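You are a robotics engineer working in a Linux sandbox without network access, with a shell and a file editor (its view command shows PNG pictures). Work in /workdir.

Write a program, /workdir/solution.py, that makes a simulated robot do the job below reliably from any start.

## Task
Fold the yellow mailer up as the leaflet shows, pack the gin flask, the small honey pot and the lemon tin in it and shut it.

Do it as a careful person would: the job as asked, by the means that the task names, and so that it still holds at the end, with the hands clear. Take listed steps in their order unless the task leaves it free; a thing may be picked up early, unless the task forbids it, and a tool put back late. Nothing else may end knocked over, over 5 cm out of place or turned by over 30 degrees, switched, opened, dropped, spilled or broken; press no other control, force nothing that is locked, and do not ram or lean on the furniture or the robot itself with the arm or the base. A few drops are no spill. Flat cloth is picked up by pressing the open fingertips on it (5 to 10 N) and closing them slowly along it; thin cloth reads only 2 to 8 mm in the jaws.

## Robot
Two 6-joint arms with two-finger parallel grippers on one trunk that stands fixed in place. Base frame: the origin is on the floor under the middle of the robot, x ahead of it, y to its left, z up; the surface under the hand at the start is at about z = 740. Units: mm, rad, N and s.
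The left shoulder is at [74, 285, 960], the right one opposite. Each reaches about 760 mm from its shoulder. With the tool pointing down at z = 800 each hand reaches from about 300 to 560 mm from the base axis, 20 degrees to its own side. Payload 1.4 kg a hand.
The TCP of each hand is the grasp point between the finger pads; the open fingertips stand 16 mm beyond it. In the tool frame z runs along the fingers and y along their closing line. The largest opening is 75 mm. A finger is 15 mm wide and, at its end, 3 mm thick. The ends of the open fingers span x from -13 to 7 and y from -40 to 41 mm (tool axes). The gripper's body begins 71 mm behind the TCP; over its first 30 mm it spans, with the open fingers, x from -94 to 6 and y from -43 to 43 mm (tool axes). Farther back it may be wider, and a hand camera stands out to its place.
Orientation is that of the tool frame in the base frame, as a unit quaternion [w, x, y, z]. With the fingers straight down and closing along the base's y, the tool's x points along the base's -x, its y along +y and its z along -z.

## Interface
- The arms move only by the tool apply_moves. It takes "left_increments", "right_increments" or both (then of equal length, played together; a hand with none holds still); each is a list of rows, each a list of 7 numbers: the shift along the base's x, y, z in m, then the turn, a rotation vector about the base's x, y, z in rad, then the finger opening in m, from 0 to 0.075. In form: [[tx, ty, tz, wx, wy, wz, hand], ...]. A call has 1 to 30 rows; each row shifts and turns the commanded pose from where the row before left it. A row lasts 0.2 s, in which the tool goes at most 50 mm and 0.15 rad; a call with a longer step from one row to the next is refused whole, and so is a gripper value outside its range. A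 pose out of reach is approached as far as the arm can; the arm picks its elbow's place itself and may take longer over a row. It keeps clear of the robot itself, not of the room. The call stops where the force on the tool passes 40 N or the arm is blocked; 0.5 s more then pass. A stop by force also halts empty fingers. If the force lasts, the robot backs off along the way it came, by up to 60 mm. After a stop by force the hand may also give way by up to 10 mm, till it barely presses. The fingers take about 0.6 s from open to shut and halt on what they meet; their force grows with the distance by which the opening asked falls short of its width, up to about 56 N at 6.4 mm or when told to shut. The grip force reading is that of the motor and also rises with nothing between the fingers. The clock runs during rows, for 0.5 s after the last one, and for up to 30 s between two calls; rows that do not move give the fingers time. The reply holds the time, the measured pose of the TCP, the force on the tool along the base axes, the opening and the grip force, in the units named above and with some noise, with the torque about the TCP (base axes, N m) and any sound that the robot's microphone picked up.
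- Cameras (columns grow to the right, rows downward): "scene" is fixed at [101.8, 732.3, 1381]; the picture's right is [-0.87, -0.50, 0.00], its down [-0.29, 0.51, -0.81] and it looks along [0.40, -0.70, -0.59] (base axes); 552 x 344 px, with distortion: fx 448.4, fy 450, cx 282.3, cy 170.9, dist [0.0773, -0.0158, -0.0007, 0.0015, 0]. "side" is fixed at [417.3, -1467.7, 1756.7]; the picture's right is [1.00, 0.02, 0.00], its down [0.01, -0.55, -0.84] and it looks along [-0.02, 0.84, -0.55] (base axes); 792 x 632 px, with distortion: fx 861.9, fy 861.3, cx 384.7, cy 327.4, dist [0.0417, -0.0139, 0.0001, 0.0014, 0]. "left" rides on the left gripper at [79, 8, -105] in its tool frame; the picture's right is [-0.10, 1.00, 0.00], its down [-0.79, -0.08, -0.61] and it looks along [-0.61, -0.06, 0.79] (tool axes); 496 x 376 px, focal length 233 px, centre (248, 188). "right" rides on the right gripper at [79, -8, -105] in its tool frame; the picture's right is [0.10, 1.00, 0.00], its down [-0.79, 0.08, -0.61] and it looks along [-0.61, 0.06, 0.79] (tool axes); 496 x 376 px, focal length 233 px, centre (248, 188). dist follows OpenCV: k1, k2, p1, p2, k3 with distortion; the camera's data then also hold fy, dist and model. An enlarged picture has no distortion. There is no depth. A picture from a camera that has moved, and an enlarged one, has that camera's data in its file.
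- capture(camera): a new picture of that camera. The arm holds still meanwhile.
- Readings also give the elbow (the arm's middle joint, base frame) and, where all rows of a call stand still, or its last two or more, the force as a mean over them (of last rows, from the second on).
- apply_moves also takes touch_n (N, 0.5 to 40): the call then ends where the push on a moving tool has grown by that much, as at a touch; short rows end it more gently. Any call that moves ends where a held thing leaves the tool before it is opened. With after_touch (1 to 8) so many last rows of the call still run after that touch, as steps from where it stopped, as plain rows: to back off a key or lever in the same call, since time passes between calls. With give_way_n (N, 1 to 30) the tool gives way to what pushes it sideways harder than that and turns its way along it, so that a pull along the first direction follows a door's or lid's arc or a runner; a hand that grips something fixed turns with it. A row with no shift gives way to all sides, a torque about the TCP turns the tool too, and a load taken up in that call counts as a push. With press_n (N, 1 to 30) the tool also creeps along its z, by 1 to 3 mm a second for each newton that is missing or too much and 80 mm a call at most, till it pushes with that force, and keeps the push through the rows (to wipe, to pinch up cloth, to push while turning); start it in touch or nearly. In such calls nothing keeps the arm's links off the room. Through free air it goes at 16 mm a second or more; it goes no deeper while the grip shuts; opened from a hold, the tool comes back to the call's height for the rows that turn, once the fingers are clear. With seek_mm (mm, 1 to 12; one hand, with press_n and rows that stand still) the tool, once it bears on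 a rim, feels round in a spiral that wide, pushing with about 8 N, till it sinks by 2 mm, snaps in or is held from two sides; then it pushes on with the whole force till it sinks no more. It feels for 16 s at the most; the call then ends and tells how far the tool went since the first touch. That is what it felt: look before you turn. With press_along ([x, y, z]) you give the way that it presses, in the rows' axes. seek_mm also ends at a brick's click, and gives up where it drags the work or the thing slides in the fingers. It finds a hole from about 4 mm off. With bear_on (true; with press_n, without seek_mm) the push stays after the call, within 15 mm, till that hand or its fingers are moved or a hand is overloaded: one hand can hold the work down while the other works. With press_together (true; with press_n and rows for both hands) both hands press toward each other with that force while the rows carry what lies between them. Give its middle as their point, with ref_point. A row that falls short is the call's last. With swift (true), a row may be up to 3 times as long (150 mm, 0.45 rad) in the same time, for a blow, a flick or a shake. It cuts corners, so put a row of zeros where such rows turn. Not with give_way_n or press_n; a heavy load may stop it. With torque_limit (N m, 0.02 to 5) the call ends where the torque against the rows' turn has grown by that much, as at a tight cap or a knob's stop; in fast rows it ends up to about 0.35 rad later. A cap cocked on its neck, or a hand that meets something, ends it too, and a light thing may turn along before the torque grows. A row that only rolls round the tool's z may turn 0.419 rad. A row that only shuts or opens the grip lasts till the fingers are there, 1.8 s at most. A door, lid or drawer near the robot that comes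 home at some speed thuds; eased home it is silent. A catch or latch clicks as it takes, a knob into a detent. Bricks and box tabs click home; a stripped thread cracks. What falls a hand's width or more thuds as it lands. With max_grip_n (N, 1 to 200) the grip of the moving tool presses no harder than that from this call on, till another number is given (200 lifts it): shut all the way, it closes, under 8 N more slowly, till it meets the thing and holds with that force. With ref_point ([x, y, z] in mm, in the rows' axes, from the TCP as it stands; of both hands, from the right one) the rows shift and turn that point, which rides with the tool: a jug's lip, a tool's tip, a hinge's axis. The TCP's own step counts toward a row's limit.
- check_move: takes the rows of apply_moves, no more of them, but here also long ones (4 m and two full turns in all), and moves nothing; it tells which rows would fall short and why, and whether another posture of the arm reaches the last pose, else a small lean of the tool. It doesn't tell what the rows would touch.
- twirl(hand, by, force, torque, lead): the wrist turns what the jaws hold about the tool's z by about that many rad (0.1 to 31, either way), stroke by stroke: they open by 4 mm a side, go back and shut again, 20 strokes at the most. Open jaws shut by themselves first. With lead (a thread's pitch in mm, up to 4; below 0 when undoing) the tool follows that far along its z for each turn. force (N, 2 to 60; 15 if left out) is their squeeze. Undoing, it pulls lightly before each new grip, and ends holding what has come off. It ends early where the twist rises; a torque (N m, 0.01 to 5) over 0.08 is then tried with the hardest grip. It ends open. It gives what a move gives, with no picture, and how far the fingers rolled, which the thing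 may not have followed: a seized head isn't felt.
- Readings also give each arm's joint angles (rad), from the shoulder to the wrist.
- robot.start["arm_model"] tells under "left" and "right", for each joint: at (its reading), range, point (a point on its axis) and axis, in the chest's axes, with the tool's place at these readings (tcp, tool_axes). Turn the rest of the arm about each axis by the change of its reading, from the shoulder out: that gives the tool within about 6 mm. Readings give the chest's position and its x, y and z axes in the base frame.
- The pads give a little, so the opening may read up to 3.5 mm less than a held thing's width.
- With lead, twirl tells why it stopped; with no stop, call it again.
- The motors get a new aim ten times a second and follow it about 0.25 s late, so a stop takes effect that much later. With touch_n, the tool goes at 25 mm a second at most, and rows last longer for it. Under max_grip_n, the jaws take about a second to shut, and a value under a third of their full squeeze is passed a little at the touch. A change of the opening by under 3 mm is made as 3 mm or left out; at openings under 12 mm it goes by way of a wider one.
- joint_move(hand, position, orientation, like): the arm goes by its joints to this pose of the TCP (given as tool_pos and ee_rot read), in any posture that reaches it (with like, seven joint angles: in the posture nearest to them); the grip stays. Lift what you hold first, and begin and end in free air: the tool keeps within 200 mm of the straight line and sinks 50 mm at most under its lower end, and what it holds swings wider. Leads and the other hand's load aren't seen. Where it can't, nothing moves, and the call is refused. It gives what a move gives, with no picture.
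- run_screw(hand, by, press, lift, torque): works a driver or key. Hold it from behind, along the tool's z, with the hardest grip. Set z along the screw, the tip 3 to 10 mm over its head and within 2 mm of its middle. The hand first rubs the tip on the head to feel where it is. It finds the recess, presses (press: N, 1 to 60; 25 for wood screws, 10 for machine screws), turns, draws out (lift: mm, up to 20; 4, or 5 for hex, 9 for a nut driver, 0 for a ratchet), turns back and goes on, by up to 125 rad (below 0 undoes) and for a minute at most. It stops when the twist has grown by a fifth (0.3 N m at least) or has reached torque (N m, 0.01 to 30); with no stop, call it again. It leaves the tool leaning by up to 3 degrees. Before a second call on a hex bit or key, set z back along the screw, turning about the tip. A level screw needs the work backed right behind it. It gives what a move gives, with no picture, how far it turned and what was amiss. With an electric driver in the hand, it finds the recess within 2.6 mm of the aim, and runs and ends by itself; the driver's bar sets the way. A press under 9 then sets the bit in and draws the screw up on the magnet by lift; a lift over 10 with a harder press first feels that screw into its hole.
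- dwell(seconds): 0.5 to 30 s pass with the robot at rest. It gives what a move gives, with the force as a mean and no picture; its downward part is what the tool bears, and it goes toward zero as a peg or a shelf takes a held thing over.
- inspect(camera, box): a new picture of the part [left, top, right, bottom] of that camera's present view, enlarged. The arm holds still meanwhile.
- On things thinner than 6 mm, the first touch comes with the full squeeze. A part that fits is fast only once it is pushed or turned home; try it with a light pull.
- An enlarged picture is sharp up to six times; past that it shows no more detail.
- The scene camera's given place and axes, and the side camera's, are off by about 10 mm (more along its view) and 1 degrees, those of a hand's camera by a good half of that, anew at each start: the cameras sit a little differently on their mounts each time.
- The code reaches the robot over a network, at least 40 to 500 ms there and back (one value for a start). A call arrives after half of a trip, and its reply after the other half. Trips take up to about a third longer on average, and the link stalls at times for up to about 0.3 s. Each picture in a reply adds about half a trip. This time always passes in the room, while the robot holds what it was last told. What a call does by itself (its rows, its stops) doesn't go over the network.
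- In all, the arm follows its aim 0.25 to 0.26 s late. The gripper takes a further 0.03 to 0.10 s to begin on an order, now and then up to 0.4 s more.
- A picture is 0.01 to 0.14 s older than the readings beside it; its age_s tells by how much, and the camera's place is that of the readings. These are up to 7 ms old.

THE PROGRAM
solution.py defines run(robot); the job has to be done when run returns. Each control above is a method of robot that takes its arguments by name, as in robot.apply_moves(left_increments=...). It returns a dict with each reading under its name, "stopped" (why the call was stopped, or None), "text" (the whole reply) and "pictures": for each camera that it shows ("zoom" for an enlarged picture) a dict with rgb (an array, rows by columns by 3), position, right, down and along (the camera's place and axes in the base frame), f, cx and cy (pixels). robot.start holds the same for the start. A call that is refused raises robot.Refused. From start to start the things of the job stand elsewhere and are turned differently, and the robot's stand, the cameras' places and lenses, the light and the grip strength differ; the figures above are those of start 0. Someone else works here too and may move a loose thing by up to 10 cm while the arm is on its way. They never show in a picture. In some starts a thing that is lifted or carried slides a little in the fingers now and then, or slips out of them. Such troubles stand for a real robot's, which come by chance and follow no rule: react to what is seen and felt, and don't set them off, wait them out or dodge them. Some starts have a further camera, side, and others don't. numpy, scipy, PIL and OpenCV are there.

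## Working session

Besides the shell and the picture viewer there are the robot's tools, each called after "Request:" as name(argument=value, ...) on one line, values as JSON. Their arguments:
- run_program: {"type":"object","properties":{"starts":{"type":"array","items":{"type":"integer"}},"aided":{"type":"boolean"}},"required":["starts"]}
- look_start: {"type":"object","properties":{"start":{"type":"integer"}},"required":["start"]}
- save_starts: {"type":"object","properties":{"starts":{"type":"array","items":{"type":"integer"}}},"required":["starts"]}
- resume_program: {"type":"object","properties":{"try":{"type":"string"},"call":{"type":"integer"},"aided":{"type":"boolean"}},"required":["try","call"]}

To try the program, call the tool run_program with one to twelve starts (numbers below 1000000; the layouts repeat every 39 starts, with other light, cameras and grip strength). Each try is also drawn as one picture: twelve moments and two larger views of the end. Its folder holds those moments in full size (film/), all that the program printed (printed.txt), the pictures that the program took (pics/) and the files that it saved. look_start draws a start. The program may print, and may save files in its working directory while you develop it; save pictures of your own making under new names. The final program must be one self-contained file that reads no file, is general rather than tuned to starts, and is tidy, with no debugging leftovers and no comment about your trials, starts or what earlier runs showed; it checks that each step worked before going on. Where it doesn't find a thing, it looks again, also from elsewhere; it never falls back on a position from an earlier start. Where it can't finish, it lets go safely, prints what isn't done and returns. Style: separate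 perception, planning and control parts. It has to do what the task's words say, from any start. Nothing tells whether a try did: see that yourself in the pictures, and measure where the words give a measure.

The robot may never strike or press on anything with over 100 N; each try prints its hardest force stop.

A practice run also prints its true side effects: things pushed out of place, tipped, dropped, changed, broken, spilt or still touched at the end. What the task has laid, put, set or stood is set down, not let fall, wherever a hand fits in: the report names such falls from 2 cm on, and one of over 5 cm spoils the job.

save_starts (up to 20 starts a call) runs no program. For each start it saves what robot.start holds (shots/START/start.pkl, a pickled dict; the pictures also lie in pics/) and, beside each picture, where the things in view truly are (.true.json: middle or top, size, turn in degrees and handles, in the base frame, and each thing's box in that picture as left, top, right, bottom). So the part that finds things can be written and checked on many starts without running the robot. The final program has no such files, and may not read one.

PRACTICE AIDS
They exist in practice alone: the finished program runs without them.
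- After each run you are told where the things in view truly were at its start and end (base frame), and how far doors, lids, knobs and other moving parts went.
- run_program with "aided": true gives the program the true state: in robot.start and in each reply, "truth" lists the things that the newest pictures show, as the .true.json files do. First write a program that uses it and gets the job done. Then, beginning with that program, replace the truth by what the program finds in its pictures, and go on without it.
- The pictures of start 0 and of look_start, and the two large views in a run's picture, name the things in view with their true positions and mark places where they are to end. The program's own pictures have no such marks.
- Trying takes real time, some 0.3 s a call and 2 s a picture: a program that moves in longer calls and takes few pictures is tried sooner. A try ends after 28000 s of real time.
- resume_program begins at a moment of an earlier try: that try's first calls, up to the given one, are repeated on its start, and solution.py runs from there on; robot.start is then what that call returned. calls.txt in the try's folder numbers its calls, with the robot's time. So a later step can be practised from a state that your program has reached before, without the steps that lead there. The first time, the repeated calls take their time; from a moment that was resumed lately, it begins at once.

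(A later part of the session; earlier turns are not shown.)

Request:
run_program(starts=[39,60,61,63,64,66,67,68,69,70,71,72], aided=true)

```text
start 39: the program ran to its end; ended at 1835 s after 739 calls; force stops 0; side effects: none; picture: runs/131_start39/film.png
truly, at the start (base frame, mm): yellow mailer middle [398.0, -63.0, 741.0], turned -98.0 degrees; gin flask middle [425.0, 259.0, 751.0], turned 180.0 degrees; yellow mailer inside top [402.0, -63.0, 743.0], turned -98.0 degrees; small honey pot middle [303.0, -439.0, 756.0], turned 156.0 degrees; lemon tin middle [421.0, -387.0, 749.0], turned 136.0 degrees; yellow mailer right inner wall middle [371.0, -247.0, 741.0], turned to 0.0 degrees (shut 90.0, open 0.0); yellow mailer right wall top middle [376.0, -216.0, 741.0], turned to 0.0 degrees (shut 90.0, open 0.0); yellow mailer right front ear middle [301.0, -163.0, 741.0], turned to -0.0 degrees (shut 90.0, open 0.0); yellow mailer right outer wall middle [381.0, -184.0, 741.0], turned to -0.0 degrees (shut 90.0, open 0.0); yellow mailer right back ear middle [463.0, -187.0, 741.0], turned to 0.0 degrees (shut 90.0, open 0.0); box leaflet middle [621.0, 297.0, 873.0], turned -89.0 degrees; yellow mailer front wall middle [317.0, -50.0, 741.0], turned to 0.0 degrees (shut 90.0, open 0.0); yellow mailer left inner wall middle [426.0, 122.0, 741.0], turned to 0.0 degrees (shut 90.0, open 0.0); yellow mailer right lid wing middle [547.0, -189.0, 741.0], turned to 0.0 degrees (shut 90.0, open 0.0); yellow mailer left wall top middle [421.0, 91.0, 741.0], turned to 0.0 degrees (shut 90.0, open 0.0); yellow mailer back wall middle [481.0, -75.0, 741.0], turned to -0.0 degrees (shut 90.0, open 0.0)
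truly, at the end (base frame, mm): yellow mailer middle [404.0, 1.0, 741.0], turned -82.0 degrees; gin flask middle [428.0, -17.0, 754.0], turned 5.0 degrees; yellow mailer inside top [408.0, 1.0, 743.0], turned -82.0 degrees; small honey pot middle [382.0, -34.0, 759.0], turned 155.0 degrees; lemon tin middle [372.0, 43.0, 752.0], turned 126.0 degrees; yellow mailer left wall top middle [392.0, 90.0, 800.0], turned to 81.7 degrees (shut 90.0, open 0.0); yellow mailer right wall top middle [417.0, -89.0, 800.0], turned to 83.1 degrees (shut 90.0, open 0.0); yellow mailer left lid wing middle [392.0, 81.0, 786.0], turned to 93.7 degrees (shut 90.0, open 0.0); yellow mailer left front ear middle [361.0, 86.0, 769.0], turned to 89.5 degrees (shut 90.0, open 0.0); yellow mailer right lid wing middle [414.0, -68.0, 790.0], turned to 126.1 degrees (shut 90.0, open 0.0); yellow mailer left outer wall middle [391.0, 93.0, 771.0], turned to 89.6 degrees (shut 90.0, open 0.0); yellow mailer right front ear middle [386.0, -93.0, 769.0], turned to 89.5 degrees (shut 90.0, open 0.0); yellow mailer left inner wall middle [392.0, 86.0, 772.0], turned to 97.5 degrees (shut 90.0, open 0.0); yellow mailer right outer wall middle [417.0, -92.0, 771.0], turned to 89.5 degrees (shut 90.0, open 0.0); yellow mailer right inner wall middle [416.0, -85.0, 772.0], turned to 96.2 degrees (shut 90.0, open 0.0); yellow mailer left back ear middle [422.0, 94.0, 769.0], turned to 89.5 degrees (shut 90.0, open 0.0)
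truly, parts that move: yellow mailer right inner wall turns from 90 (shut) to 0 (open) degrees: 0 at the start, 0 to 105.9 on the way, 96.2 at the end; yellow mailer right wall top turns from 90 (shut) to 0 (open) degrees: 0 at the start, 0 to 99.2 on the way, 83.1 at the end; yellow mailer right front ear turns from 90 (shut) to 0 (open) degrees: -0 at the start, -0 to 172 on the way, 89.5 at the end; yellow mailer right outer wall turns from 90 (shut) to 0 (open) degrees: -0 at the start, -0.1 to 90.5 on the way, 89.5 at the end; yellow mailer right back ear turns from 90 (shut) to 0 (open) degrees: 0 at the start, 0 to 172 on the way, 89.5 at the end; yellow mailer front wall turns from 90 (shut) to 0 (open) degrees: 0 at the start, 0 to 92.5 on the way, 89.1 at the end; yellow mailer left inner wall turns from 90 (shut) to 0 (open) degrees: 0 at the start, 0 to 106.5 on the way, 97.5 at the end; yellow mailer right lid wing turns from 90 (shut) to 0 (open) degrees: 0 at the start, -0.1 to 172 on the way, 126.1 at the end

start 60: the program ran to its end; ended at 1429 s after 648 calls; force stops 0; side effects: none; picture: runs/131_start60/film.png
truly, at the start (base frame, mm): yellow mailer middle [371.0, -103.0, 741.0], turned -77.0 degrees; gin flask middle [439.0, 309.0, 751.0], turned 152.0 degrees; yellow mailer inside top [374.0, -102.0, 743.0], turned -77.0 degrees; small honey pot middle [508.0, -425.0, 756.0], turned 2.0 degrees; lemon tin middle [383.0, -379.0, 749.0], turned 82.0 degrees; yellow mailer right inner wall middle [411.0, -285.0, 741.0], turned to 0.0 degrees (shut 90.0, open 0.0); yellow mailer right wall top middle [404.0, -254.0, 741.0], turned to 0.0 degrees (shut 90.0, open 0.0); yellow mailer right front ear middle [315.0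, -231.0, 741.0], turned to -0.0 degrees (shut 90.0, open 0.0); yellow mailer right outer wall middle [397.0, -222.0, 741.0], turned to -0.0 degrees (shut 90.0, open 0.0); yellow mailer right back ear middle [475.0, -196.0, 741.0], turned to 0.0 degrees (shut 90.0, open 0.0); yellow mailer left front ear middle [266.0, -10.0, 741.0], turned to -0.0 degrees (shut 90.0, open 0.0); yellow mailer left wall top middle [337.0, 48.0, 741.0], turned to 0.0 degrees (shut 90.0, open 0.0); yellow mailer left inner wall middle [330.0, 79.0, 741.0], turned to 0.0 degrees (shut 90.0, open 0.0); yellow mailer left outer wall middle [344.0, 17.0, 741.0], turned to -0.0 degrees (shut 90.0, open 0.0); yellow mailer front wall middle [290.0, -121.0, 741.0], turned to 0.0 degrees (shut 90.0, open 0.0); yellow mailer left back ear middle [426.0, 26.0, 741.0], turned to 0.0 degrees (shut 90.0, open 0.0)
truly, at the end (base frame, mm): yellow mailer middle [413.0, 11.0, 741.0], turned -91.0 degrees; gin flask middle [436.0, -10.0, 754.0], turned -2.0 degrees; yellow mailer inside top [417.0, 11.0, 743.0], turned -91.0 degrees; small honey pot middle [386.0, -22.0, 759.0], turned -14.0 degrees; lemon tin middle [395.0, 59.0, 752.0], turned 66.0 degrees; yellow mailer left wall top middle [414.0, 102.0, 800.0], turned to 81.1 degrees (shut 90.0, open 0.0); yellow mailer right wall top middle [412.0, -79.0, 800.0], turned to 81.1 degrees (shut 90.0, open 0.0); yellow mailer left front ear middle [383.0, 102.0, 769.0], turned to 89.5 degrees (shut 90.0, open 0.0); yellow mailer left lid wing middle [415.0, 92.0, 776.0], turned to 94.2 degrees (shut 90.0, open 0.0); yellow mailer left outer wall middle [414.0, 105.0, 771.0], turned to 89.6 degrees (shut 90.0, open 0.0); yellow mailer right front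 ear middle [382.0, -78.0, 769.0], turned to 89.5 degrees (shut 90.0, open 0.0); yellow mailer left inner wall middle [414.0, 98.0, 772.0], turned to 98.1 degrees (shut 90.0, open 0.0); yellow mailer right lid wing middle [413.0, -70.0, 776.0], turned to 90.4 degrees (shut 90.0, open 0.0); yellow mailer right outer wall middle [412.0, -82.0, 771.0], turned to 89.6 degrees (shut 90.0, open 0.0); yellow mailer right inner wall middle [412.0, -75.0, 772.0], turned to 98.1 degrees (shut 90.0, open 0.0); yellow mailer left back ear middle [444.0, 101.0, 769.0], turned to 89.5 degrees (shut 90.0, open 0.0)
truly, parts that move: yellow mailer right inner wall turns from 90 (shut) to 0 (open) degrees: 0 at the start, 0 to 108.4 on the way, 98.1 at the end; yellow mailer right wall top turns from 90 (shut) to 0 (open) degrees: 0 at the start, 0 to 98.9 on the way, 81.1 at the end; yellow mailer right front ear turns from 90 (shut) to 0 (open) degrees: -0 at the start, -0.1 to 172 on the way, 89.5 at the end; yellow mailer right outer wall turns from 90 (shut) to 0 (open) degrees: -0 at the start, -0 to 90.5 on the way, 89.6 at the end; yellow mailer right back ear turns from 90 (shut) to 0 (open) degrees: 0 at the start, 0 to 172 on the way, 89.5 at the end; yellow mailer left front ear turns from 90 (shut) to 0 (open) degrees: -0 at the start, -0 to 172 on the way, 89.5 at the end; yellow mailer left wall top turns from 90 (shut) to 0 (open) degrees: 0 at the start, 0 to 98.8 on the way, 81.1 at the end; yellow mailer left inner wall turns from 90 (shut) to 0 (open) degrees: 0 at the start, -0.4 to 104 on the way, 98.1 at the end

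start 61: the program ran to its end; ended at 453 s after 163 calls; force stops 0; side effects: none; picture: runs/131_start61/film.png
truly, at the start (base frame, mm): yellow mailer middle [405.0, 83.0, 741.0], turned -64.0 degrees; gin flask middle [432.0, 406.0, 751.0], turned 91.0 degrees; yellow mailer inside top [409.0, 85.0, 743.0], turned -64.0 degrees; small honey pot middle [593.0, -43.0, 756.0], turned -107.0 degrees; lemon tin middle [363.0, -242.0, 749.0], turned 29.0 degrees; yellow mailer left front ear middle [282.0, 149.0, 741.0], turned to -0.0 degrees (shut 90.0, open 0.0); yellow mailer left wall top middle [337.0, 222.0, 741.0], turned to 0.0 degrees (shut 90.0, open 0.0); yellow mailer left inner wall middle [323.0, 250.0, 741.0], turned to 0.0 degrees (shut 90.0, open 0.0); yellow mailer left outer wall middle [351.0, 193.0, 741.0], turned to -0.0 degrees (shut 90.0, open 0.0); yellow mailer right front ear middle [382.0, -55.0, 741.0], turned to -0.0 degrees (shut 90.0, open 0.0); yellow mailer front wall middle [331.0, 46.0, 741.0], turned to 0.0 degrees (shut 90.0, open 0.0); yellow mailer left back ear middle [429.0, 221.0, 741.0], turned to 0.0 degrees (shut 90.0, open 0.0); yellow mailer right outer wall middle [459.0, -27.0, 741.0], turned to -0.0 degrees (shut 90.0, open 0.0); yellow mailer right wall top middle [473.0, -56.0, 741.0], turned to 0.0 degrees (shut 90.0, open 0.0); yellow mailer back wall middle [480.0, 119.0, 741.0], turned to -0.0 degrees (shut 90.0, open 0.0); yellow mailer right inner wall middle [487.0, -85.0, 741.0], turned to 0.0 degrees (shut 90.0, open 0.0)
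truly, at the end (base frame, mm): yellow mailer middle [405.0, 83.0, 742.0], turned -64.0 degrees; gin flask middle [432.0, 406.0, 751.0], turned 91.0 degrees; yellow mailer inside top [409.0, 85.0, 743.0], turned -64.0 degrees; small honey pot middle [658.0, -45.0, 756.0], turned -101.0 degrees; lemon tin middle [362.0, -385.0, 749.0], turned 29.0 degrees; yellow mailer left inner wall middle [323.0, 251.0, 742.0], turned to -0.0 degrees (shut 90.0, open 0.0); yellow mailer left wall top middle [337.0, 222.0, 742.0], turned to -0.0 degrees (shut 90.0, open 0.0); yellow mailer left outer wall middle [352.0, 193.0, 742.0], turned to 0.0 degrees (shut 90.0, open 0.0); yellow mailer left back ear middle [429.0, 221.0, 742.0], turned to 0.0 degrees (shut 90.0, open 0.0); yellow mailer left front ear middle [282.0, 149.0, 742.0], turned to 0.0 degrees (shut 90.0, open 0.0); yellow mailer left lid wing middle [508.0, 248.0, 742.0], turned to 0.0 degrees (shut 90.0, open 0.0); yellow mailer back wall middle [480.0, 119.0, 742.0], turned to 0.0 degrees (shut 90.0, open 0.0); yellow mailer front wall middle [331.0, 46.0, 742.0], turned to 0.0 degrees (shut 90.0, open 0.0); yellow mailer right front ear middle [370.0, -31.0, 765.0], turned to 97.1 degrees (shut 90.0, open 0.0); yellow mailer lid middle [553.0, 155.0, 742.0], turned to -0.0 degrees (shut 90.0, open 0.0); yellow mailer right inner wall middle [487.0, -85.0, 742.0], turned to -0.0 degrees (shut 90.0, open 0.0)
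truly, parts that move: yellow mailer left front ear turns from 90 (shut) to 0 (open) degrees: -0 at the start, -0 to -0 on the way, 0 at the end; yellow mailer left wall top turns from 90 (shut) to 0 (open) degrees: 0 at the start, 0 to 0 on the way, -0 at the end; yellow mailer left inner wall turns from 90 (shut) to 0 (open) degrees: 0 at the start, 0 to 0 on the way, -0 at the end; yellow mailer left outer wall turns from 90 (shut) to 0 (open) degrees: -0 at the start, -0 to -0 on the way, 0 at the end; yellow mailer right front ear turns from 90 (shut) to 0 (open) degrees: -0 at the start, -0 to 172 on the way, 97.1 at the end; yellow mailer front wall turns from 90 (shut) to 0 (open) degrees: 0 at the start, 0 to 0 on the way, 0 at the end; yellow mailer left back ear turns from 90 (shut) to 0 (open) degrees: 0 at the start, 0 to 0 on the way, 0 at the end; yellow mailer right outer wall turns from 90 (shut) to 0 (open) degrees: -0 at the start, -0 to -0 on the way, 0 at the end

start 63: the program ran to its end; ended at 1665 s after 722 calls; force stops 0; side effects: none; picture: runs/131_start63/film.png
truly, at the start (base frame, mm): yellow mailer middle [314.0, -152.0, 741.0], turned -75.0 degrees; gin flask middle [384.0, 244.0, 751.0], turned -179.0 degrees; yellow mailer inside top [318.0, -151.0, 743.0], turned -75.0 degrees; small honey pot middle [394.0, -502.0, 756.0], turned -44.0 degrees; lemon tin middle [537.0, -316.0, 749.0], turned -7.0 degrees; yellow mailer left wall top middle [274.0, -3.0, 741.0], turned to 0.0 degrees (shut 90.0, open 0.0); yellow mailer left outer wall middle [282.0, -34.0, 741.0], turned to -0.0 degrees (shut 90.0, open 0.0); yellow mailer right inner wall middle [362.0, -332.0, 741.0], turned to 0.0 degrees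 (shut 90.0, open 0.0); yellow mailer left inner wall middle [265.0, 28.0, 741.0], turned to 0.0 degrees (shut 90.0, open 0.0); yellow mailer right wall top middle [354.0, -302.0, 741.0], turned to 0.0 degrees (shut 90.0, open 0.0); yellow mailer left front ear middle [205.0, -64.0, 741.0], turned to -0.0 degrees (shut 90.0, open 0.0); yellow mailer right outer wall middle [346.0, -270.0, 741.0], turned to -0.0 degrees (shut 90.0, open 0.0); yellow mailer left back ear middle [363.0, -21.0, 741.0], turned to 0.0 degrees (shut 90.0, open 0.0); yellow mailer right front ear middle [264.0, -283.0, 741.0], turned to -0.0 degrees (shut 90.0, open 0.0); yellow mailer right back ear middle [422.0, -241.0, 741.0], turned to 0.0 degrees (shut 90.0, open 0.0); yellow mailer front wall middle [234.0, -174.0, 741.0], turned to 0.0 degrees (shut 90.0, open 0.0)
truly, at the end (base frame, mm): yellow mailer middle [410.0, -38.0, 741.0], turned -90.0 degrees; gin flask middle [432.0, -53.0, 754.0], turned -1.0 degrees; yellow mailer inside top [414.0, -38.0, 743.0], turned -90.0 degrees; lemon tin middle [389.0, 8.0, 752.0], turned -25.0 degrees; yellow mailer left wall top middle [410.0, 52.0, 800.0], turned to 81.4 degrees (shut 90.0, open 0.0); yellow mailer right wall top middle [410.0, -128.0, 800.0], turned to 80.9 degrees (shut 90.0, open 0.0); yellow mailer left lid wing middle [411.0, 43.0, 776.0], turned to 93.4 degrees (shut 90.0, open 0.0); yellow mailer left outer wall middle [410.0, 56.0, 771.0], turned to 89.6 degrees (shut 90.0, open 0.0); yellow mailer left inner wall middle [410.0, 49.0, 772.0], turned to 97.8 degrees (shut 90.0, open 0.0); yellow mailer right lid wing middle [411.0, -120.0, 776.0], turned to 89.0 degrees (shut 90.0, open 0.0); yellow mailer right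 outer wall middle [410.0, -131.0, 771.0], turned to 89.6 degrees (shut 90.0, open 0.0); yellow mailer right inner wall middle [410.0, -124.0, 772.0], turned to 98.3 degrees (shut 90.0, open 0.0); yellow mailer left back ear middle [440.0, 52.0, 769.0], turned to 89.5 degrees (shut 90.0, open 0.0); yellow mailer right back ear middle [440.0, -128.0, 769.0], turned to 89.5 degrees (shut 90.0, open 0.0); yellow mailer lid middle [410.0, -38.0, 797.0], turned to 91.2 degrees (shut 90.0, open 0.0); yellow mailer front wall middle [356.0, -38.0, 770.0], turned to 89.1 degrees (shut 90.0, open 0.0)
truly, parts that move: yellow mailer left wall top turns from 90 (shut) to 0 (open) degrees: 0 at the start, 0 to 99.6 on the way, 81.4 at the end; yellow mailer left outer wall turns from 90 (shut) to 0 (open) degrees: -0 at the start, -0 to 90.5 on the way, 89.6 at the end; yellow mailer right inner wall turns from 90 (shut) to 0 (open) degrees: 0 at the start, 0 to 113.2 on the way, 98.3 at the end; yellow mailer left inner wall turns from 90 (shut) to 0 (open) degrees: 0 at the start, 0 to 111.6 on the way, 97.8 at the end; yellow mailer right wall top turns from 90 (shut) to 0 (open) degrees: 0 at the start, 0 to 99.2 on the way, 80.9 at the end; yellow mailer left front ear turns from 90 (shut) to 0 (open) degrees: -0 at the start, -0 to 172 on the way, 89.5 at the end; yellow mailer right outer wall turns from 90 (shut) to 0 (open) degrees: -0 at the start, -0.1 to 90.5 on the way, 89.6 at the end; yellow mailer left back ear turns from 90 (shut) to 0 (open) degrees: 0 at the start, 0 to 172 on the way, 89.5 at the end

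start 64: the program ran to its end; ended at 555 s after 215 calls; force stops 1, the hardest at 40 N; side effects: none; picture: runs/131_start64/film.png
truly, at the start (base frame, mm): yellow mailer middle [331.0, -172.0, 741.0], turned -89.0 degrees; gin flask middle [286.0, 160.0, 751.0], turned 114.0 degrees; yellow mailer inside top [335.0, -172.0, 743.0], turned -89.0 degrees; small honey pot middle [444.0, -496.0, 756.0], turned 71.0 degrees; lemon tin middle [279.0, -503.0, 749.0], turned -50.0 degrees; yellow mailer left front ear middle [249.0, -60.0, 741.0], turned to -0.0 degrees (shut 90.0, open 0.0); yellow mailer right front ear middle [251.0, -287.0, 741.0], turned to -0.0 degrees (shut 90.0, open 0.0); yellow mailer left wall top middle [330.0, -18.0, 741.0], turned to 0.0 degrees (shut 90.0, open 0.0); yellow mailer left outer wall middle [330.0, -50.0, 741.0], turned to -0.0 degrees (shut 90.0, open 0.0); yellow mailer right inner wall middle [333.0, -359.0, 741.0], turned to 0.0 degrees (shut 90.0, open 0.0); yellow mailer left inner wall middle [330.0, 14.0, 741.0], turned to 0.0 degrees (shut 90.0, open 0.0); yellow mailer right wall top middle [333.0, -327.0, 741.0], turned to 0.0 degrees (shut 90.0, open 0.0); yellow mailer right outer wall middle [333.0, -295.0, 741.0], turned to -0.0 degrees (shut 90.0, open 0.0); yellow mailer front wall middle [249.0, -173.0, 741.0], turned to 0.0 degrees (shut 90.0, open 0.0); yellow mailer left back ear middle [412.0, -58.0, 741.0], turned to 0.0 degrees (shut 90.0, open 0.0); yellow mailer right back ear middle [414.0, -285.0, 741.0], turned to 0.0 degrees (shut 90.0, open 0.0)
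truly, at the end (base frame, mm): yellow mailer middle [367.0, -100.0, 742.0], turned -90.0 degrees; gin flask middle [286.0, 160.0, 751.0], turned 114.0 degrees; yellow mailer inside top [371.0, -100.0, 743.0], turned -90.0 degrees; small honey pot middle [444.0, -496.0, 756.0], turned 71.0 degrees; lemon tin middle [279.0, -503.0, 749.0], turned -50.0 degrees; yellow mailer right front ear middle [287.0, -188.0, 765.0], turned to 95.6 degrees (shut 90.0, open 0.0); yellow mailer left front ear middle [285.0, -13.0, 765.0], turned to 96.0 degrees (shut 90.0, open 0.0); yellow mailer right inner wall middle [369.0, -284.0, 754.0], turned to 4.7 degrees (shut 90.0, open 0.0); yellow mailer left inner wall middle [366.0, 86.0, 750.0], turned to 2.1 degrees (shut 90.0, open 0.0); yellow mailer left wall top middle [366.0, 55.0, 743.0], turned to 12.2 degrees (shut 90.0, open 0.0); yellow mailer right wall top middle [369.0, -255.0, 743.0], turned to 17.6 degrees (shut 90.0, open 0.0); yellow mailer left outer wall middle [366.0, 22.0, 742.0], turned to 0.3 degrees (shut 90.0, open 0.0); yellow mailer right outer wall middle [368.0, -223.0, 742.0], turned to 0.1 degrees (shut 90.0, open 0.0); yellow mailer right back ear middle [450.0, -189.0, 765.0], turned to 89.5 degrees (shut 90.0, open 0.0); yellow mailer left back ear middle [448.0, 14.0, 742.0], turned to 0.4 degrees (shut 90.0, open 0.0); yellow mailer front wall middle [285.0, -101.0, 742.0], turned to 0.4 degrees (shut 90.0, open 0.0)
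truly, parts that move: yellow mailer left front ear turns from 90 (shut) to 0 (open) degrees: -0 at the start, -0 to 172 on the way, 96 at the end; yellow mailer right front ear turns from 90 (shut) to 0 (open) degrees: -0 at the start, -0 to 172 on the way, 95.6 at the end; yellow mailer left wall top turns from 90 (shut) to 0 (open) degrees: 0 at the start, 0 to 33.6 on the way, 12.2 at the end; yellow mailer left outer wall turns from 90 (shut) to 0 (open) degrees: -0 at the start, -0 to 4.1 on the way, 0.3 at the end; yellow mailer right inner wall turns from 90 (shut) to 0 (open) degrees: 0 at the start, 0 to 20.1 on the way, 4.7 at the end; yellow mailer left inner wall turns from 90 (shut) to 0 (open) degrees: 0 at the start, 0 to 16.4 on the way, 2.1 at the end; yellow mailer right wall top turns from 90 (shut) to 0 (open) degrees: 0 at the start, 0 to 44.5 on the way, 17.6 at the end; yellow mailer right outer wall turns from 90 (shut) to 0 (open) degrees: -0 at the start, -0.1 to 2.5 on the way, 0.1 at the end

start 66: the program ran to its end; ended at 1677 s after 704 calls; force stops 1, the hardest at 40 N; side effects: none; picture: runs/131_start66/film.png
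truly, at the start (base frame, mm): yellow mailer middle [363.0, -108.0, 741.0], turned -88.0 degrees; gin flask middle [374.0, 228.0, 751.0], turned 80.0 degrees; yellow mailer inside top [367.0, -108.0, 743.0], turned -88.0 degrees; small honey pot middle [497.0, -276.0, 756.0], turned -32.0 degrees; lemon tin middle [407.0, -486.0, 749.0], turned 95.0 degrees; yellow mailer left front ear middle [278.0, 2.0, 741.0], turned to -0.0 degrees (shut 90.0, open 0.0); yellow mailer right inner wall middle [370.0, -295.0, 741.0], turned to 0.0 degrees (shut 90.0, open 0.0); yellow mailer right wall top middle [369.0, -263.0, 741.0], turned to 0.0 degrees (shut 90.0, open 0.0); yellow mailer right outer wall middle [368.0, -231.0, 741.0], turned to -0.0 degrees (shut 90.0, open 0.0); yellow mailer right front ear middle [286.0, -225.0, 741.0], turned to -0.0 degrees (shut 90.0, open 0.0); yellow mailer left wall top middle [358.0, 47.0, 741.0], turned to 0.0 degrees (shut 90.0, open 0.0); yellow mailer left outer wall middle [359.0, 14.0, 741.0], turned to -0.0 degrees (shut 90.0, open 0.0); yellow mailer left inner wall middle [357.0, 78.0, 741.0], turned to 0.0 degrees (shut 90.0, open 0.0); yellow mailer front wall middle [281.0, -111.0, 741.0], turned to 0.0 degrees (shut 90.0, open 0.0); yellow mailer right back ear middle [449.0, -219.0, 741.0], turned to 0.0 degrees (shut 90.0, open 0.0); yellow mailer left back ear middle [441.0, 8.0, 741.0], turned to 0.0 degrees (shut 90.0, open 0.0)
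truly, at the end (base frame, mm): yellow mailer middle [407.0, 4.0, 741.0], turned -90.0 degrees; gin flask middle [429.0, -8.0, 754.0], turned 0.0 degrees; yellow mailer inside top [411.0, 4.0, 743.0], turned -90.0 degrees; small honey pot middle [381.0, -33.0, 759.0], turned -48.0 degrees; lemon tin middle [385.0, 51.0, 752.0], turned 81.0 degrees; yellow mailer left wall top middle [408.0, 94.0, 800.0], turned to 80.1 degrees (shut 90.0, open 0.0); yellow mailer right wall top middle [407.0, -86.0, 800.0], turned to 81.3 degrees (shut 90.0, open 0.0); yellow mailer left front ear middle [377.0, 94.0, 769.0], turned to 89.5 degrees (shut 90.0, open 0.0); yellow mailer right front ear middle [376.0, -86.0, 769.0], turned to 89.5 degrees (shut 90.0, open 0.0); yellow mailer left lid wing middle [408.0, 84.0, 776.0], turned to 94.5 degrees (shut 90.0, open 0.0); yellow mailer right lid wing middle [408.0, -78.0, 776.0], turned to 90.9 degrees (shut 90.0, open 0.0); yellow mailer left outer wall middle [408.0, 97.0, 771.0], turned to 89.6 degrees (shut 90.0, open 0.0); yellow mailer right outer wall middle [407.0, -90.0, 771.0], turned to 89.6 degrees (shut 90.0, open 0.0); yellow mailer left inner wall middle [408.0, 90.0, 772.0], turned to 99.1 degrees (shut 90.0, open 0.0); yellow mailer right inner wall middle [407.0, -83.0, 772.0], turned to 98.0 degrees (shut 90.0, open 0.0); yellow mailer left back ear middle [437.0, 94.0, 769.0], turned to 89.5 degrees (shut 90.0, open 0.0)
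truly, parts that move: yellow mailer left front ear turns from 90 (shut) to 0 (open) degrees: -0 at the start, -0 to 172 on the way, 89.5 at the end; yellow mailer right inner wall turns from 90 (shut) to 0 (open) degrees: 0 at the start, 0 to 109.2 on the way, 98 at the end; yellow mailer right wall top turns from 90 (shut) to 0 (open) degrees: 0 at the start, 0 to 98.3 on the way, 81.3 at the end; yellow mailer right outer wall turns from 90 (shut) to 0 (open) degrees: -0 at the start, -0.1 to 90.5 on the way, 89.6 at the end; yellow mailer right front ear turns from 90 (shut) to 0 (open) degrees: -0 at the start, -0 to 172 on the way, 89.5 at the end; yellow mailer left wall top turns from 90 (shut) to 0 (open) degrees: 0 at the start, 0 to 99.1 on the way, 80.1 at the end; yellow mailer left outer wall turns from 90 (shut) to 0 (open) degrees: -0 at the start, -0 to 90.4 on the way, 89.6 at the end; yellow mailer left inner wall turns from 90 (shut) to 0 (open) degrees: 0 at the start, 0 to 112.9 on the way, 99.1 at the end

start 67: the program ran to its end; ended at 943 s after 434 calls; force stops 0; side effects: none; picture: runs/131_start67/film.png
truly, at the start (base frame, mm): yellow mailer middle [474.0, 3.0, 741.0], turned -81.0 degrees; gin flask middle [329.0, 405.0, 751.0], turned 36.0 degrees; yellow mailer inside top [478.0, 4.0, 743.0], turned -81.0 degrees; small honey pot middle [297.0, -264.0, 756.0], turned 32.0 degrees; lemon tin middle [279.0, -26.0, 749.0], turned 77.0 degrees; yellow mailer right front ear middle [412.0, -122.0, 741.0], turned to -0.0 degrees (shut 90.0, open 0.0); yellow mailer front wall middle [393.0, -10.0, 741.0], turned to 0.0 degrees (shut 90.0, open 0.0); yellow mailer left front ear middle [375.0, 102.0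, 741.0], turned to -0.0 degrees (shut 90.0, open 0.0); yellow mailer right outer wall middle [494.0, -118.0, 741.0], turned to -0.0 degrees (shut 90.0, open 0.0); yellow mailer left inner wall middle [444.0, 187.0, 741.0], turned to 0.0 degrees (shut 90.0, open 0.0); yellow mailer right wall top middle [500.0, -150.0, 741.0], turned to 0.0 degrees (shut 90.0, open 0.0); yellow mailer left wall top middle [449.0, 156.0, 741.0], turned to 0.0 degrees (shut 90.0, open 0.0); yellow mailer left outer wall middle [454.0, 124.0, 741.0], turned to -0.0 degrees (shut 90.0, open 0.0); yellow mailer right inner wall middle [505.0, -181.0, 741.0], turned to 0.0 degrees (shut 90.0, open 0.0); yellow mailer right back ear middle [573.0, -96.0, 741.0], turned to 0.0 degrees (shut 90.0, open 0.0); yellow mailer back wall middle [556.0, 17.0, 741.0], turned to -0.0 degrees (shut 90.0, open 0.0)
truly, at the end (base frame, mm): yellow mailer middle [419.0, 7.0, 741.0], turned -89.0 degrees; gin flask middle [329.0, 405.0, 751.0], turned 36.0 degrees; yellow mailer inside top [423.0, 7.0, 743.0], turned -89.0 degrees; small honey pot middle [297.0, -264.0, 756.0], turned 32.0 degrees; lemon tin middle [368.0, -384.0, 749.0], turned 77.0 degrees; yellow mailer right inner wall middle [421.0, -107.0, 814.0], turned to 73.2 degrees (shut 90.0, open 0.0); yellow mailer right wall top middle [421.0, -124.0, 790.0], turned to 5.5 degrees (shut 90.0, open 0.0); yellow mailer left front ear middle [364.0, 97.0, 778.0], turned to 88.6 degrees (shut 90.0, open 0.0); yellow mailer right front ear middle [367.0, -81.0, 778.0], turned to 95.5 degrees (shut 90.0, open 0.0); yellow mailer right outer wall middle [421.0, -104.0, 764.0], turned to 51.7 degrees (shut 90.0, open 0.0); yellow mailer left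 inner wall middle [416.0, 192.0, 753.0], turned to 4.0 degrees (shut 90.0, open 0.0); yellow mailer left back ear middle [473.0, 100.0, 778.0], turned to 85.2 degrees (shut 90.0, open 0.0); yellow mailer left wall top middle [416.0, 162.0, 743.0], turned to 15.0 degrees (shut 90.0, open 0.0); yellow mailer left outer wall middle [417.0, 130.0, 742.0], turned to 0.6 degrees (shut 90.0, open 0.0); yellow mailer right back ear middle [476.0, -79.0, 778.0], turned to 95.4 degrees (shut 90.0, open 0.0); yellow mailer left lid wing middle [547.0, 113.0, 823.0], turned to 0.2 degrees (shut 90.0, open 0.0)
truly, parts that move: yellow mailer right front ear turns from 90 (shut) to 0 (open) degrees: -0 at the start, -0 to 172 on the way, 95.5 at the end; yellow mailer front wall turns from 90 (shut) to 0 (open) degrees: 0 at the start, -0.2 to 92.5 on the way, 49.4 at the end; yellow mailer left front ear turns from 90 (shut) to 0 (open) degrees: -0 at the start, -0 to 172 on the way, 88.6 at the end; yellow mailer right outer wall turns from 90 (shut) to 0 (open) degrees: -0 at the start, -0.1 to 90.5 on the way, 51.7 at the end; yellow mailer left inner wall turns from 90 (shut) to 0 (open) degrees: 0 at the start, -0.1 to 18.2 on the way, 4 at the end; yellow mailer right wall top turns from 90 (shut) to 0 (open) degrees: 0 at the start, -6.9 to 72.6 on the way, 5.5 at the end; yellow mailer left wall top turns from 90 (shut) to 0 (open) degrees: 0 at the start, -0.1 to 40.3 on the way, 15 at the end; yellow mailer left outer wall turns from 90 (shut) to 0 (open) degrees: -0 at the start, -0 to 8.7 on the way, 0.6 at the end

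start 68: the program ran to its end; ended at 1506 s after 647 calls; force stops 0; side effects: none; picture: runs/131_start68/film.png
truly, at the start (base frame, mm): yellow mailer middle [401.0, -20.0, 741.0], turned -76.0 degrees; gin flask middle [346.0, 313.0, 751.0], turned -55.0 degrees; yellow mailer inside top [405.0, -19.0, 743.0], turned -76.0 degrees; small honey pot middle [472.0, -344.0, 756.0], turned 55.0 degrees; lemon tin middle [394.0, -281.0, 749.0], turned 110.0 degrees; yellow mailer left front ear middle [295.0, 71.0, 741.0], turned to -0.0 degrees (shut 90.0, open 0.0); yellow mailer right front ear middle [349.0, -150.0, 741.0], turned to -0.0 degrees (shut 90.0, open 0.0); yellow mailer right wall top middle [438.0, -170.0, 741.0], turned to 0.0 degrees (shut 90.0, open 0.0); yellow mailer right outer wall middle [430.0, -139.0, 741.0], turned to -0.0 degrees (shut 90.0, open 0.0); yellow mailer right inner wall middle [445.0, -201.0, 741.0], turned to 0.0 degrees (shut 90.0, open 0.0); yellow mailer front wall middle [321.0, -40.0, 741.0], turned to 0.0 degrees (shut 90.0, open 0.0); yellow mailer left outer wall middle [372.0, 99.0, 741.0], turned to -0.0 degrees (shut 90.0, open 0.0); yellow mailer left wall top middle [364.0, 130.0, 741.0], turned to 0.0 degrees (shut 90.0, open 0.0); yellow mailer left inner wall middle [357.0, 161.0, 741.0], turned to 0.0 degrees (shut 90.0, open 0.0); yellow mailer right back ear middle [507.0, -111.0, 741.0], turned to 0.0 degrees (shut 90.0, open 0.0); yellow mailer left back ear middle [453.0, 110.0, 741.0], turned to 0.0 degrees (shut 90.0, open 0.0)
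truly, at the end (base frame, mm): yellow mailer middle [413.0, -6.0, 741.0], turned -91.0 degrees; gin flask middle [437.0, 6.0, 754.0], turned 180.0 degrees; yellow mailer inside top [417.0, -6.0, 743.0], turned -91.0 degrees; small honey pot middle [389.0, 28.0, 759.0], turned 41.0 degrees; lemon tin middle [397.0, -54.0, 752.0], turned 96.0 degrees; yellow mailer right wall top middle [411.0, -96.0, 800.0], turned to 81.1 degrees (shut 90.0, open 0.0); yellow mailer left wall top middle [415.0, 84.0, 800.0], turned to 81.1 degrees (shut 90.0, open 0.0); yellow mailer left front ear middle [384.0, 85.0, 769.0], turned to 89.5 degrees (shut 90.0, open 0.0); yellow mailer right front ear middle [380.0, -95.0, 769.0], turned to 89.5 degrees (shut 90.0, open 0.0); yellow mailer right lid wing middle [412.0, -88.0, 776.0], turned to 89.3 degrees (shut 90.0, open 0.0); yellow mailer right outer wall middle [411.0, -99.0, 771.0], turned to 89.6 degrees (shut 90.0, open 0.0); yellow mailer left lid wing middle [415.0, 75.0, 776.0], turned to 93.2 degrees (shut 90.0, open 0.0); yellow mailer left outer wall middle [415.0, 88.0, 771.0], turned to 89.6 degrees (shut 90.0, open 0.0); yellow mailer right inner wall middle [411.0, -92.0, 772.0], turned to 98.1 degrees (shut 90.0, open 0.0); yellow mailer left inner wall middle [415.0, 80.0, 772.0], turned to 98.1 degrees (shut 90.0, open 0.0); yellow mailer right back ear middle [441.0, -97.0, 769.0], turned to 89.5 degrees (shut 90.0, open 0.0)
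truly, parts that move: yellow mailer left front ear turns from 90 (shut) to 0 (open) degrees: -0 at the start, -0 to 172 on the way, 89.5 at the end; yellow mailer right front ear turns from 90 (shut) to 0 (open) degrees: -0 at the start, -0 to 172 on the way, 89.5 at the end; yellow mailer right wall top turns from 90 (shut) to 0 (open) degrees: 0 at the start, 0 to 99.2 on the way, 81.1 at the end; yellow mailer right outer wall turns from 90 (shut) to 0 (open) degrees: -0 at the start, -0 to 90.5 on the way, 89.6 at the end; yellow mailer right inner wall turns from 90 (shut) to 0 (open) degrees: 0 at the start, 0 to 113.2 on the way, 98.1 at the end; yellow mailer front wall turns from 90 (shut) to 0 (open) degrees: 0 at the start, 0 to 92.5 on the way, 89.3 at the end; yellow mailer left outer wall turns from 90 (shut) to 0 (open) degrees: -0 at the start, -0 to 90.5 on the way, 89.6 at the end; yellow mailer left wall top turns from 90 (shut) to 0 (open) degrees: 0 at the start, 0 to 98.6 on the way, 81.1 at the end

start 69: the program ran to its end; ended at 1391 s after 606 calls; force stops 0; side effects: none; picture: runs/131_start69/film.png
truly, at the start (base frame, mm): yellow mailer middle [438.0, -47.0, 741.0], turned -66.0 degrees; gin flask middle [470.0, 350.0, 751.0], turned -117.0 degrees; yellow mailer inside top [441.0, -45.0, 743.0], turned -66.0 degrees; small honey pot middle [692.0, -195.0, 756.0], turned 7.0 degrees; lemon tin middle [420.0, -313.0, 749.0], turned -90.0 degrees; yellow mailer left front ear middle [317.0, 24.0, 741.0], turned to -0.0 degrees (shut 90.0, open 0.0); yellow mailer left inner wall middle [362.0, 124.0, 741.0], turned to 0.0 degrees (shut 90.0, open 0.0); yellow mailer left wall top middle [375.0, 95.0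, 741.0], turned to 0.0 degrees (shut 90.0, open 0.0); yellow mailer left outer wall middle [388.0, 65.0, 741.0], turned to -0.0 degrees (shut 90.0, open 0.0); yellow mailer front wall middle [362.0, -80.0, 741.0], turned to 0.0 degrees (shut 90.0, open 0.0); yellow mailer right front ear middle [409.0, -184.0, 741.0], turned to -0.0 degrees (shut 90.0, open 0.0); yellow mailer left back ear middle [466.0, 90.0, 741.0], turned to 0.0 degrees (shut 90.0, open 0.0); yellow mailer right outer wall middle [487.0, -159.0, 741.0], turned to -0.0 degrees (shut 90.0, open 0.0); yellow mailer right wall top middle [500.0, -188.0, 741.0], turned to 0.0 degrees (shut 90.0, open 0.0); yellow mailer right inner wall middle [513.0, -217.0, 741.0], turned to 0.0 degrees (shut 90.0, open 0.0); yellow mailer back wall middle [514.0, -13.0, 741.0], turned to -0.0 degrees (shut 90.0, open 0.0)
truly, at the end (base frame, mm): yellow mailer middle [410.0, -1.0, 741.0], turned -90.0 degrees; gin flask middle [431.0, 11.0, 754.0], turned 179.0 degrees; yellow mailer inside top [414.0, -1.0, 743.0], turned -90.0 degrees; small honey pot middle [384.0, 35.0, 759.0], turned -10.0 degrees; lemon tin middle [386.0, -49.0, 752.0], turned -103.0 degrees; yellow mailer left wall top middle [410.0, 89.0, 800.0], turned to 82.2 degrees (shut 90.0, open 0.0); yellow mailer right wall top middle [410.0, -92.0, 800.0], turned to 81.7 degrees (shut 90.0, open 0.0); yellow mailer left front ear middle [379.0, 89.0, 769.0], turned to 89.5 degrees (shut 90.0, open 0.0); yellow mailer right front ear middle [379.0, -92.0, 769.0], turned to 89.5 degrees (shut 90.0, open 0.0); yellow mailer left lid wing middle [410.0, 80.0, 776.0], turned to 92.2 degrees (shut 90.0, open 0.0); yellow mailer left outer wall middle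 [410.0, 92.0, 771.0], turned to 89.6 degrees (shut 90.0, open 0.0); yellow mailer right lid wing middle [411.0, -84.0, 776.0], turned to 89.6 degrees (shut 90.0, open 0.0); yellow mailer left inner wall middle [410.0, 85.0, 772.0], turned to 97.0 degrees (shut 90.0, open 0.0); yellow mailer right outer wall middle [410.0, -95.0, 771.0], turned to 89.6 degrees (shut 90.0, open 0.0); yellow mailer right inner wall middle [410.0, -88.0, 772.0], turned to 97.5 degrees (shut 90.0, open 0.0); yellow mailer left back ear middle [439.0, 89.0, 769.0], turned to 89.5 degrees (shut 90.0, open 0.0)
truly, parts that move: yellow mailer left front ear turns from 90 (shut) to 0 (open) degrees: -0 at the start, -0 to 172 on the way, 89.5 at the end; yellow mailer left inner wall turns from 90 (shut) to 0 (open) degrees: 0 at the start, 0 to 99.9 on the way, 97 at the end; yellow mailer left wall top turns from 90 (shut) to 0 (open) degrees: 0 at the start, 0 to 99.4 on the way, 82.2 at the end; yellow mailer left outer wall turns from 90 (shut) to 0 (open) degrees: -0 at the start, -0.1 to 90.5 on the way, 89.6 at the end; yellow mailer front wall turns from 90 (shut) to 0 (open) degrees: 0 at the start, 0 to 92.5 on the way, 89.2 at the end; yellow mailer right front ear turns from 90 (shut) to 0 (open) degrees: -0 at the start, -0 to 172 on the way, 89.5 at the end; yellow mailer left back ear turns from 90 (shut) to 0 (open) degrees: 0 at the start, 0 to 172 on the way, 89.5 at the end; yellow mailer right outer wall turns from 90 (shut) to 0 (open) degrees: -0 at the start, -0 to 90.5 on the way, 89.6 at the end

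start 70: the program ran to its end; ended at 1569 s after 704 calls; force stops 0; side effects: none; picture: runs/131_start70/film.png
truly, at the start (base frame, mm): yellow mailer middle [468.0, 51.0, 741.0], turned -119.0 degrees; gin flask middle [542.0, 301.0, 751.0], turned -113.0 degrees; yellow mailer inside top [472.0, 49.0, 743.0], turned -119.0 degrees; small honey pot middle [632.0, -155.0, 756.0], turned -72.0 degrees; lemon tin middle [725.0, -265.0, 749.0], turned 34.0 degrees; yellow mailer front wall middle [396.0, 92.0, 741.0], turned to 0.0 degrees (shut 90.0, open 0.0); yellow mailer right front ear middle [341.0, -8.0, 741.0], turned to -0.0 degrees (shut 90.0, open 0.0); yellow mailer left front ear middle [453.0, 190.0, 741.0], turned to -0.0 degrees (shut 90.0, open 0.0); yellow mailer right outer wall middle [408.0, -56.0, 741.0], turned to -0.0 degrees (shut 90.0, open 0.0); yellow mailer right wall top middle [392.0, -84.0, 741.0], turned to 0.0 degrees (shut 90.0, open 0.0); yellow mailer left outer wall middle [528.0, 158.0, 741.0], turned to -0.0 degrees (shut 90.0, open 0.0); yellow mailer right inner wall middle [377.0, -112.0, 741.0], turned to 0.0 degrees (shut 90.0, open 0.0); yellow mailer left wall top middle [544.0, 186.0, 741.0], turned to 0.0 degrees (shut 90.0, open 0.0); yellow mailer back wall middle [541.0, 11.0, 741.0], turned to -0.0 degrees (shut 90.0, open 0.0); yellow mailer left inner wall middle [560.0, 214.0, 741.0], turned to 0.0 degrees (shut 90.0, open 0.0); yellow mailer right back ear middle [484.0, -88.0, 741.0], turned to 0.0 degrees (shut 90.0, open 0.0)
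truly, at the end (base frame, mm): yellow mailer middle [417.0, -12.0, 741.0], turned -94.0 degrees; gin flask middle [440.0, -1.0, 754.0], turned 175.0 degrees; small honey pot middle [395.0, 25.0, 759.0], turned -84.0 degrees; lemon tin middle [400.0, -59.0, 752.0], turned 18.0 degrees; yellow mailer right wall top middle [410.0, -102.0, 800.0], turned to 82.6 degrees (shut 90.0, open 0.0); yellow mailer left wall top middle [424.0, 78.0, 800.0], turned to 79.1 degrees (shut 90.0, open 0.0); yellow mailer right front ear middle [380.0, -100.0, 769.0], turned to 89.5 degrees (shut 90.0, open 0.0); yellow mailer left front ear middle [393.0, 80.0, 769.0], turned to 89.5 degrees (shut 90.0, open 0.0); yellow mailer right lid wing middle [412.0, -94.0, 776.0], turned to 90.6 degrees (shut 90.0, open 0.0); yellow mailer right outer wall middle [410.0, -105.0, 771.0], turned to 89.6 degrees (shut 90.0, open 0.0); yellow mailer right inner wall middle [411.0, -98.0, 772.0], turned to 96.7 degrees (shut 90.0, open 0.0); yellow mailer left lid wing middle [424.0, 69.0, 776.0], turned to 92.3 degrees (shut 90.0, open 0.0); yellow mailer left outer wall middle [424.0, 81.0, 771.0], turned to 89.6 degrees (shut 90.0, open 0.0); yellow mailer left inner wall middle [424.0, 74.0, 772.0], turned to 100.0 degrees (shut 90.0, open 0.0); yellow mailer left back ear middle [454.0, 75.0, 769.0], turned to 89.5 degrees (shut 90.0, open 0.0); yellow mailer lid middle [417.0, -12.0, 797.0], turned to 91.3 degrees (shut 90.0, open 0.0)
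truly, parts that move: yellow mailer front wall turns from 90 (shut) to 0 (open) degrees: 0 at the start, -0.9 to 92.6 on the way, 89.2 at the end; yellow mailer right front ear turns from 90 (shut) to 0 (open) degrees: -0 at the start, -0 to 172 on the way, 89.5 at the end; yellow mailer left front ear turns from 90 (shut) to 0 (open) degrees: -0 at the start, -0 to 172 on the way, 89.5 at the end; yellow mailer right outer wall turns from 90 (shut) to 0 (open) degrees: -0 at the start, -0 to 90.5 on the way, 89.6 at the end; yellow mailer right wall top turns from 90 (shut) to 0 (open) degrees: 0 at the start, 0 to 99.5 on the way, 82.6 at the end; yellow mailer left outer wall turns from 90 (shut) to 0 (open) degrees: -0 at the start, -0 to 90.5 on the way, 89.6 at the end; yellow mailer right inner wall turns from 90 (shut) to 0 (open) degrees: 0 at the start, 0 to 107.6 on the way, 96.7 at the end; yellow mailer left wall top turns from 90 (shut) to 0 (open) degrees: 0 at the start, 0 to 98.4 on the way, 79.1 at the end

start 71: the program ran to its end; ended at 1746 s after 652 calls; force stops 1, the hardest at 40 N; side effects: none; picture: runs/131_start71/film.png
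truly, at the start (base frame, mm): yellow mailer middle [444.0, 64.0, 741.0], turned 136.0 degrees; gin flask middle [395.0, 315.0, 751.0], turned -78.0 degrees; yellow mailer inside top [442.0, 61.0, 743.0], turned 136.0 degrees; small honey pot middle [451.0, -322.0, 756.0], turned 143.0 degrees; lemon tin middle [478.0, -180.0, 749.0], turned -137.0 degrees; yellow mailer right back ear middle [306.0, 83.0, 741.0], turned to 0.0 degrees (shut 90.0, open 0.0); yellow mailer right outer wall middle [356.0, 148.0, 741.0], turned to -0.0 degrees (shut 90.0, open 0.0); yellow mailer right wall top middle [333.0, 171.0, 741.0], turned to 0.0 degrees (shut 90.0, open 0.0); yellow mailer right inner wall middle [310.0, 193.0, 741.0], turned to 0.0 degrees (shut 90.0, open 0.0); yellow mailer tuck flap middle [277.0, -111.0, 741.0], turned to -0.0 degrees (shut 90.0, open 0.0); yellow mailer right lid wing middle [256.0, 16.0, 741.0], turned to 0.0 degrees (shut 90.0, open 0.0); yellow mailer right front ear middle [419.0, 201.0, 741.0], turned to -0.0 degrees (shut 90.0, open 0.0); yellow mailer back wall middle [387.0, 3.0, 741.0], turned to -0.0 degrees (shut 90.0, open 0.0); yellow mailer lid middle [331.0, -55.0, 741.0], turned to -0.0 degrees (shut 90.0, open 0.0); yellow mailer front wall middle [502.0, 123.0, 741.0], turned to 0.0 degrees (shut 90.0, open 0.0); yellow mailer left lid wing middle [405.0, -127.0, 741.0], turned to 0.0 degrees (shut 90.0, open 0.0)
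truly, at the end (base frame, mm): yellow mailer middle [424.0, 4.0, 741.0], turned -90.0 degrees; gin flask middle [447.0, 15.0, 754.0], turned 180.0 degrees; yellow mailer inside top [428.0, 4.0, 743.0], turned -90.0 degrees; small honey pot middle [398.0, 43.0, 759.0], turned 124.0 degrees; lemon tin middle [412.0, -50.0, 752.0], turned -148.0 degrees; yellow mailer left wall top middle [424.0, 94.0, 800.0], turned to 82.0 degrees (shut 90.0, open 0.0); yellow mailer right wall top middle [423.0, -86.0, 800.0], turned to 82.4 degrees (shut 90.0, open 0.0); yellow mailer left front ear middle [393.0, 94.0, 769.0], turned to 89.5 degrees (shut 90.0, open 0.0); yellow mailer right front ear middle [393.0, -86.0, 769.0], turned to 89.5 degrees (shut 90.0, open 0.0); yellow mailer left lid wing middle [425.0, 85.0, 776.0], turned to 92.4 degrees (shut 90.0, open 0.0); yellow mailer right lid wing middle [424.0, -78.0, 776.0], turned to 90.2 degrees (shut 90.0, open 0.0); yellow mailer left outer wall middle [424.0, 98.0, 771.0], turned to 89.6 degrees (shut 90.0, open 0.0); yellow mailer right outer wall middle [423.0, -89.0, 771.0], turned to 89.6 degrees (shut 90.0, open 0.0); yellow mailer left inner wall middle [424.0, 91.0, 772.0], turned to 97.3 degrees (shut 90.0, open 0.0); yellow mailer right inner wall middle [423.0, -82.0, 772.0], turned to 96.9 degrees (shut 90.0, open 0.0); yellow mailer right back ear middle [453.0, -86.0, 769.0], turned to 89.5 degrees (shut 90.0, open 0.0)
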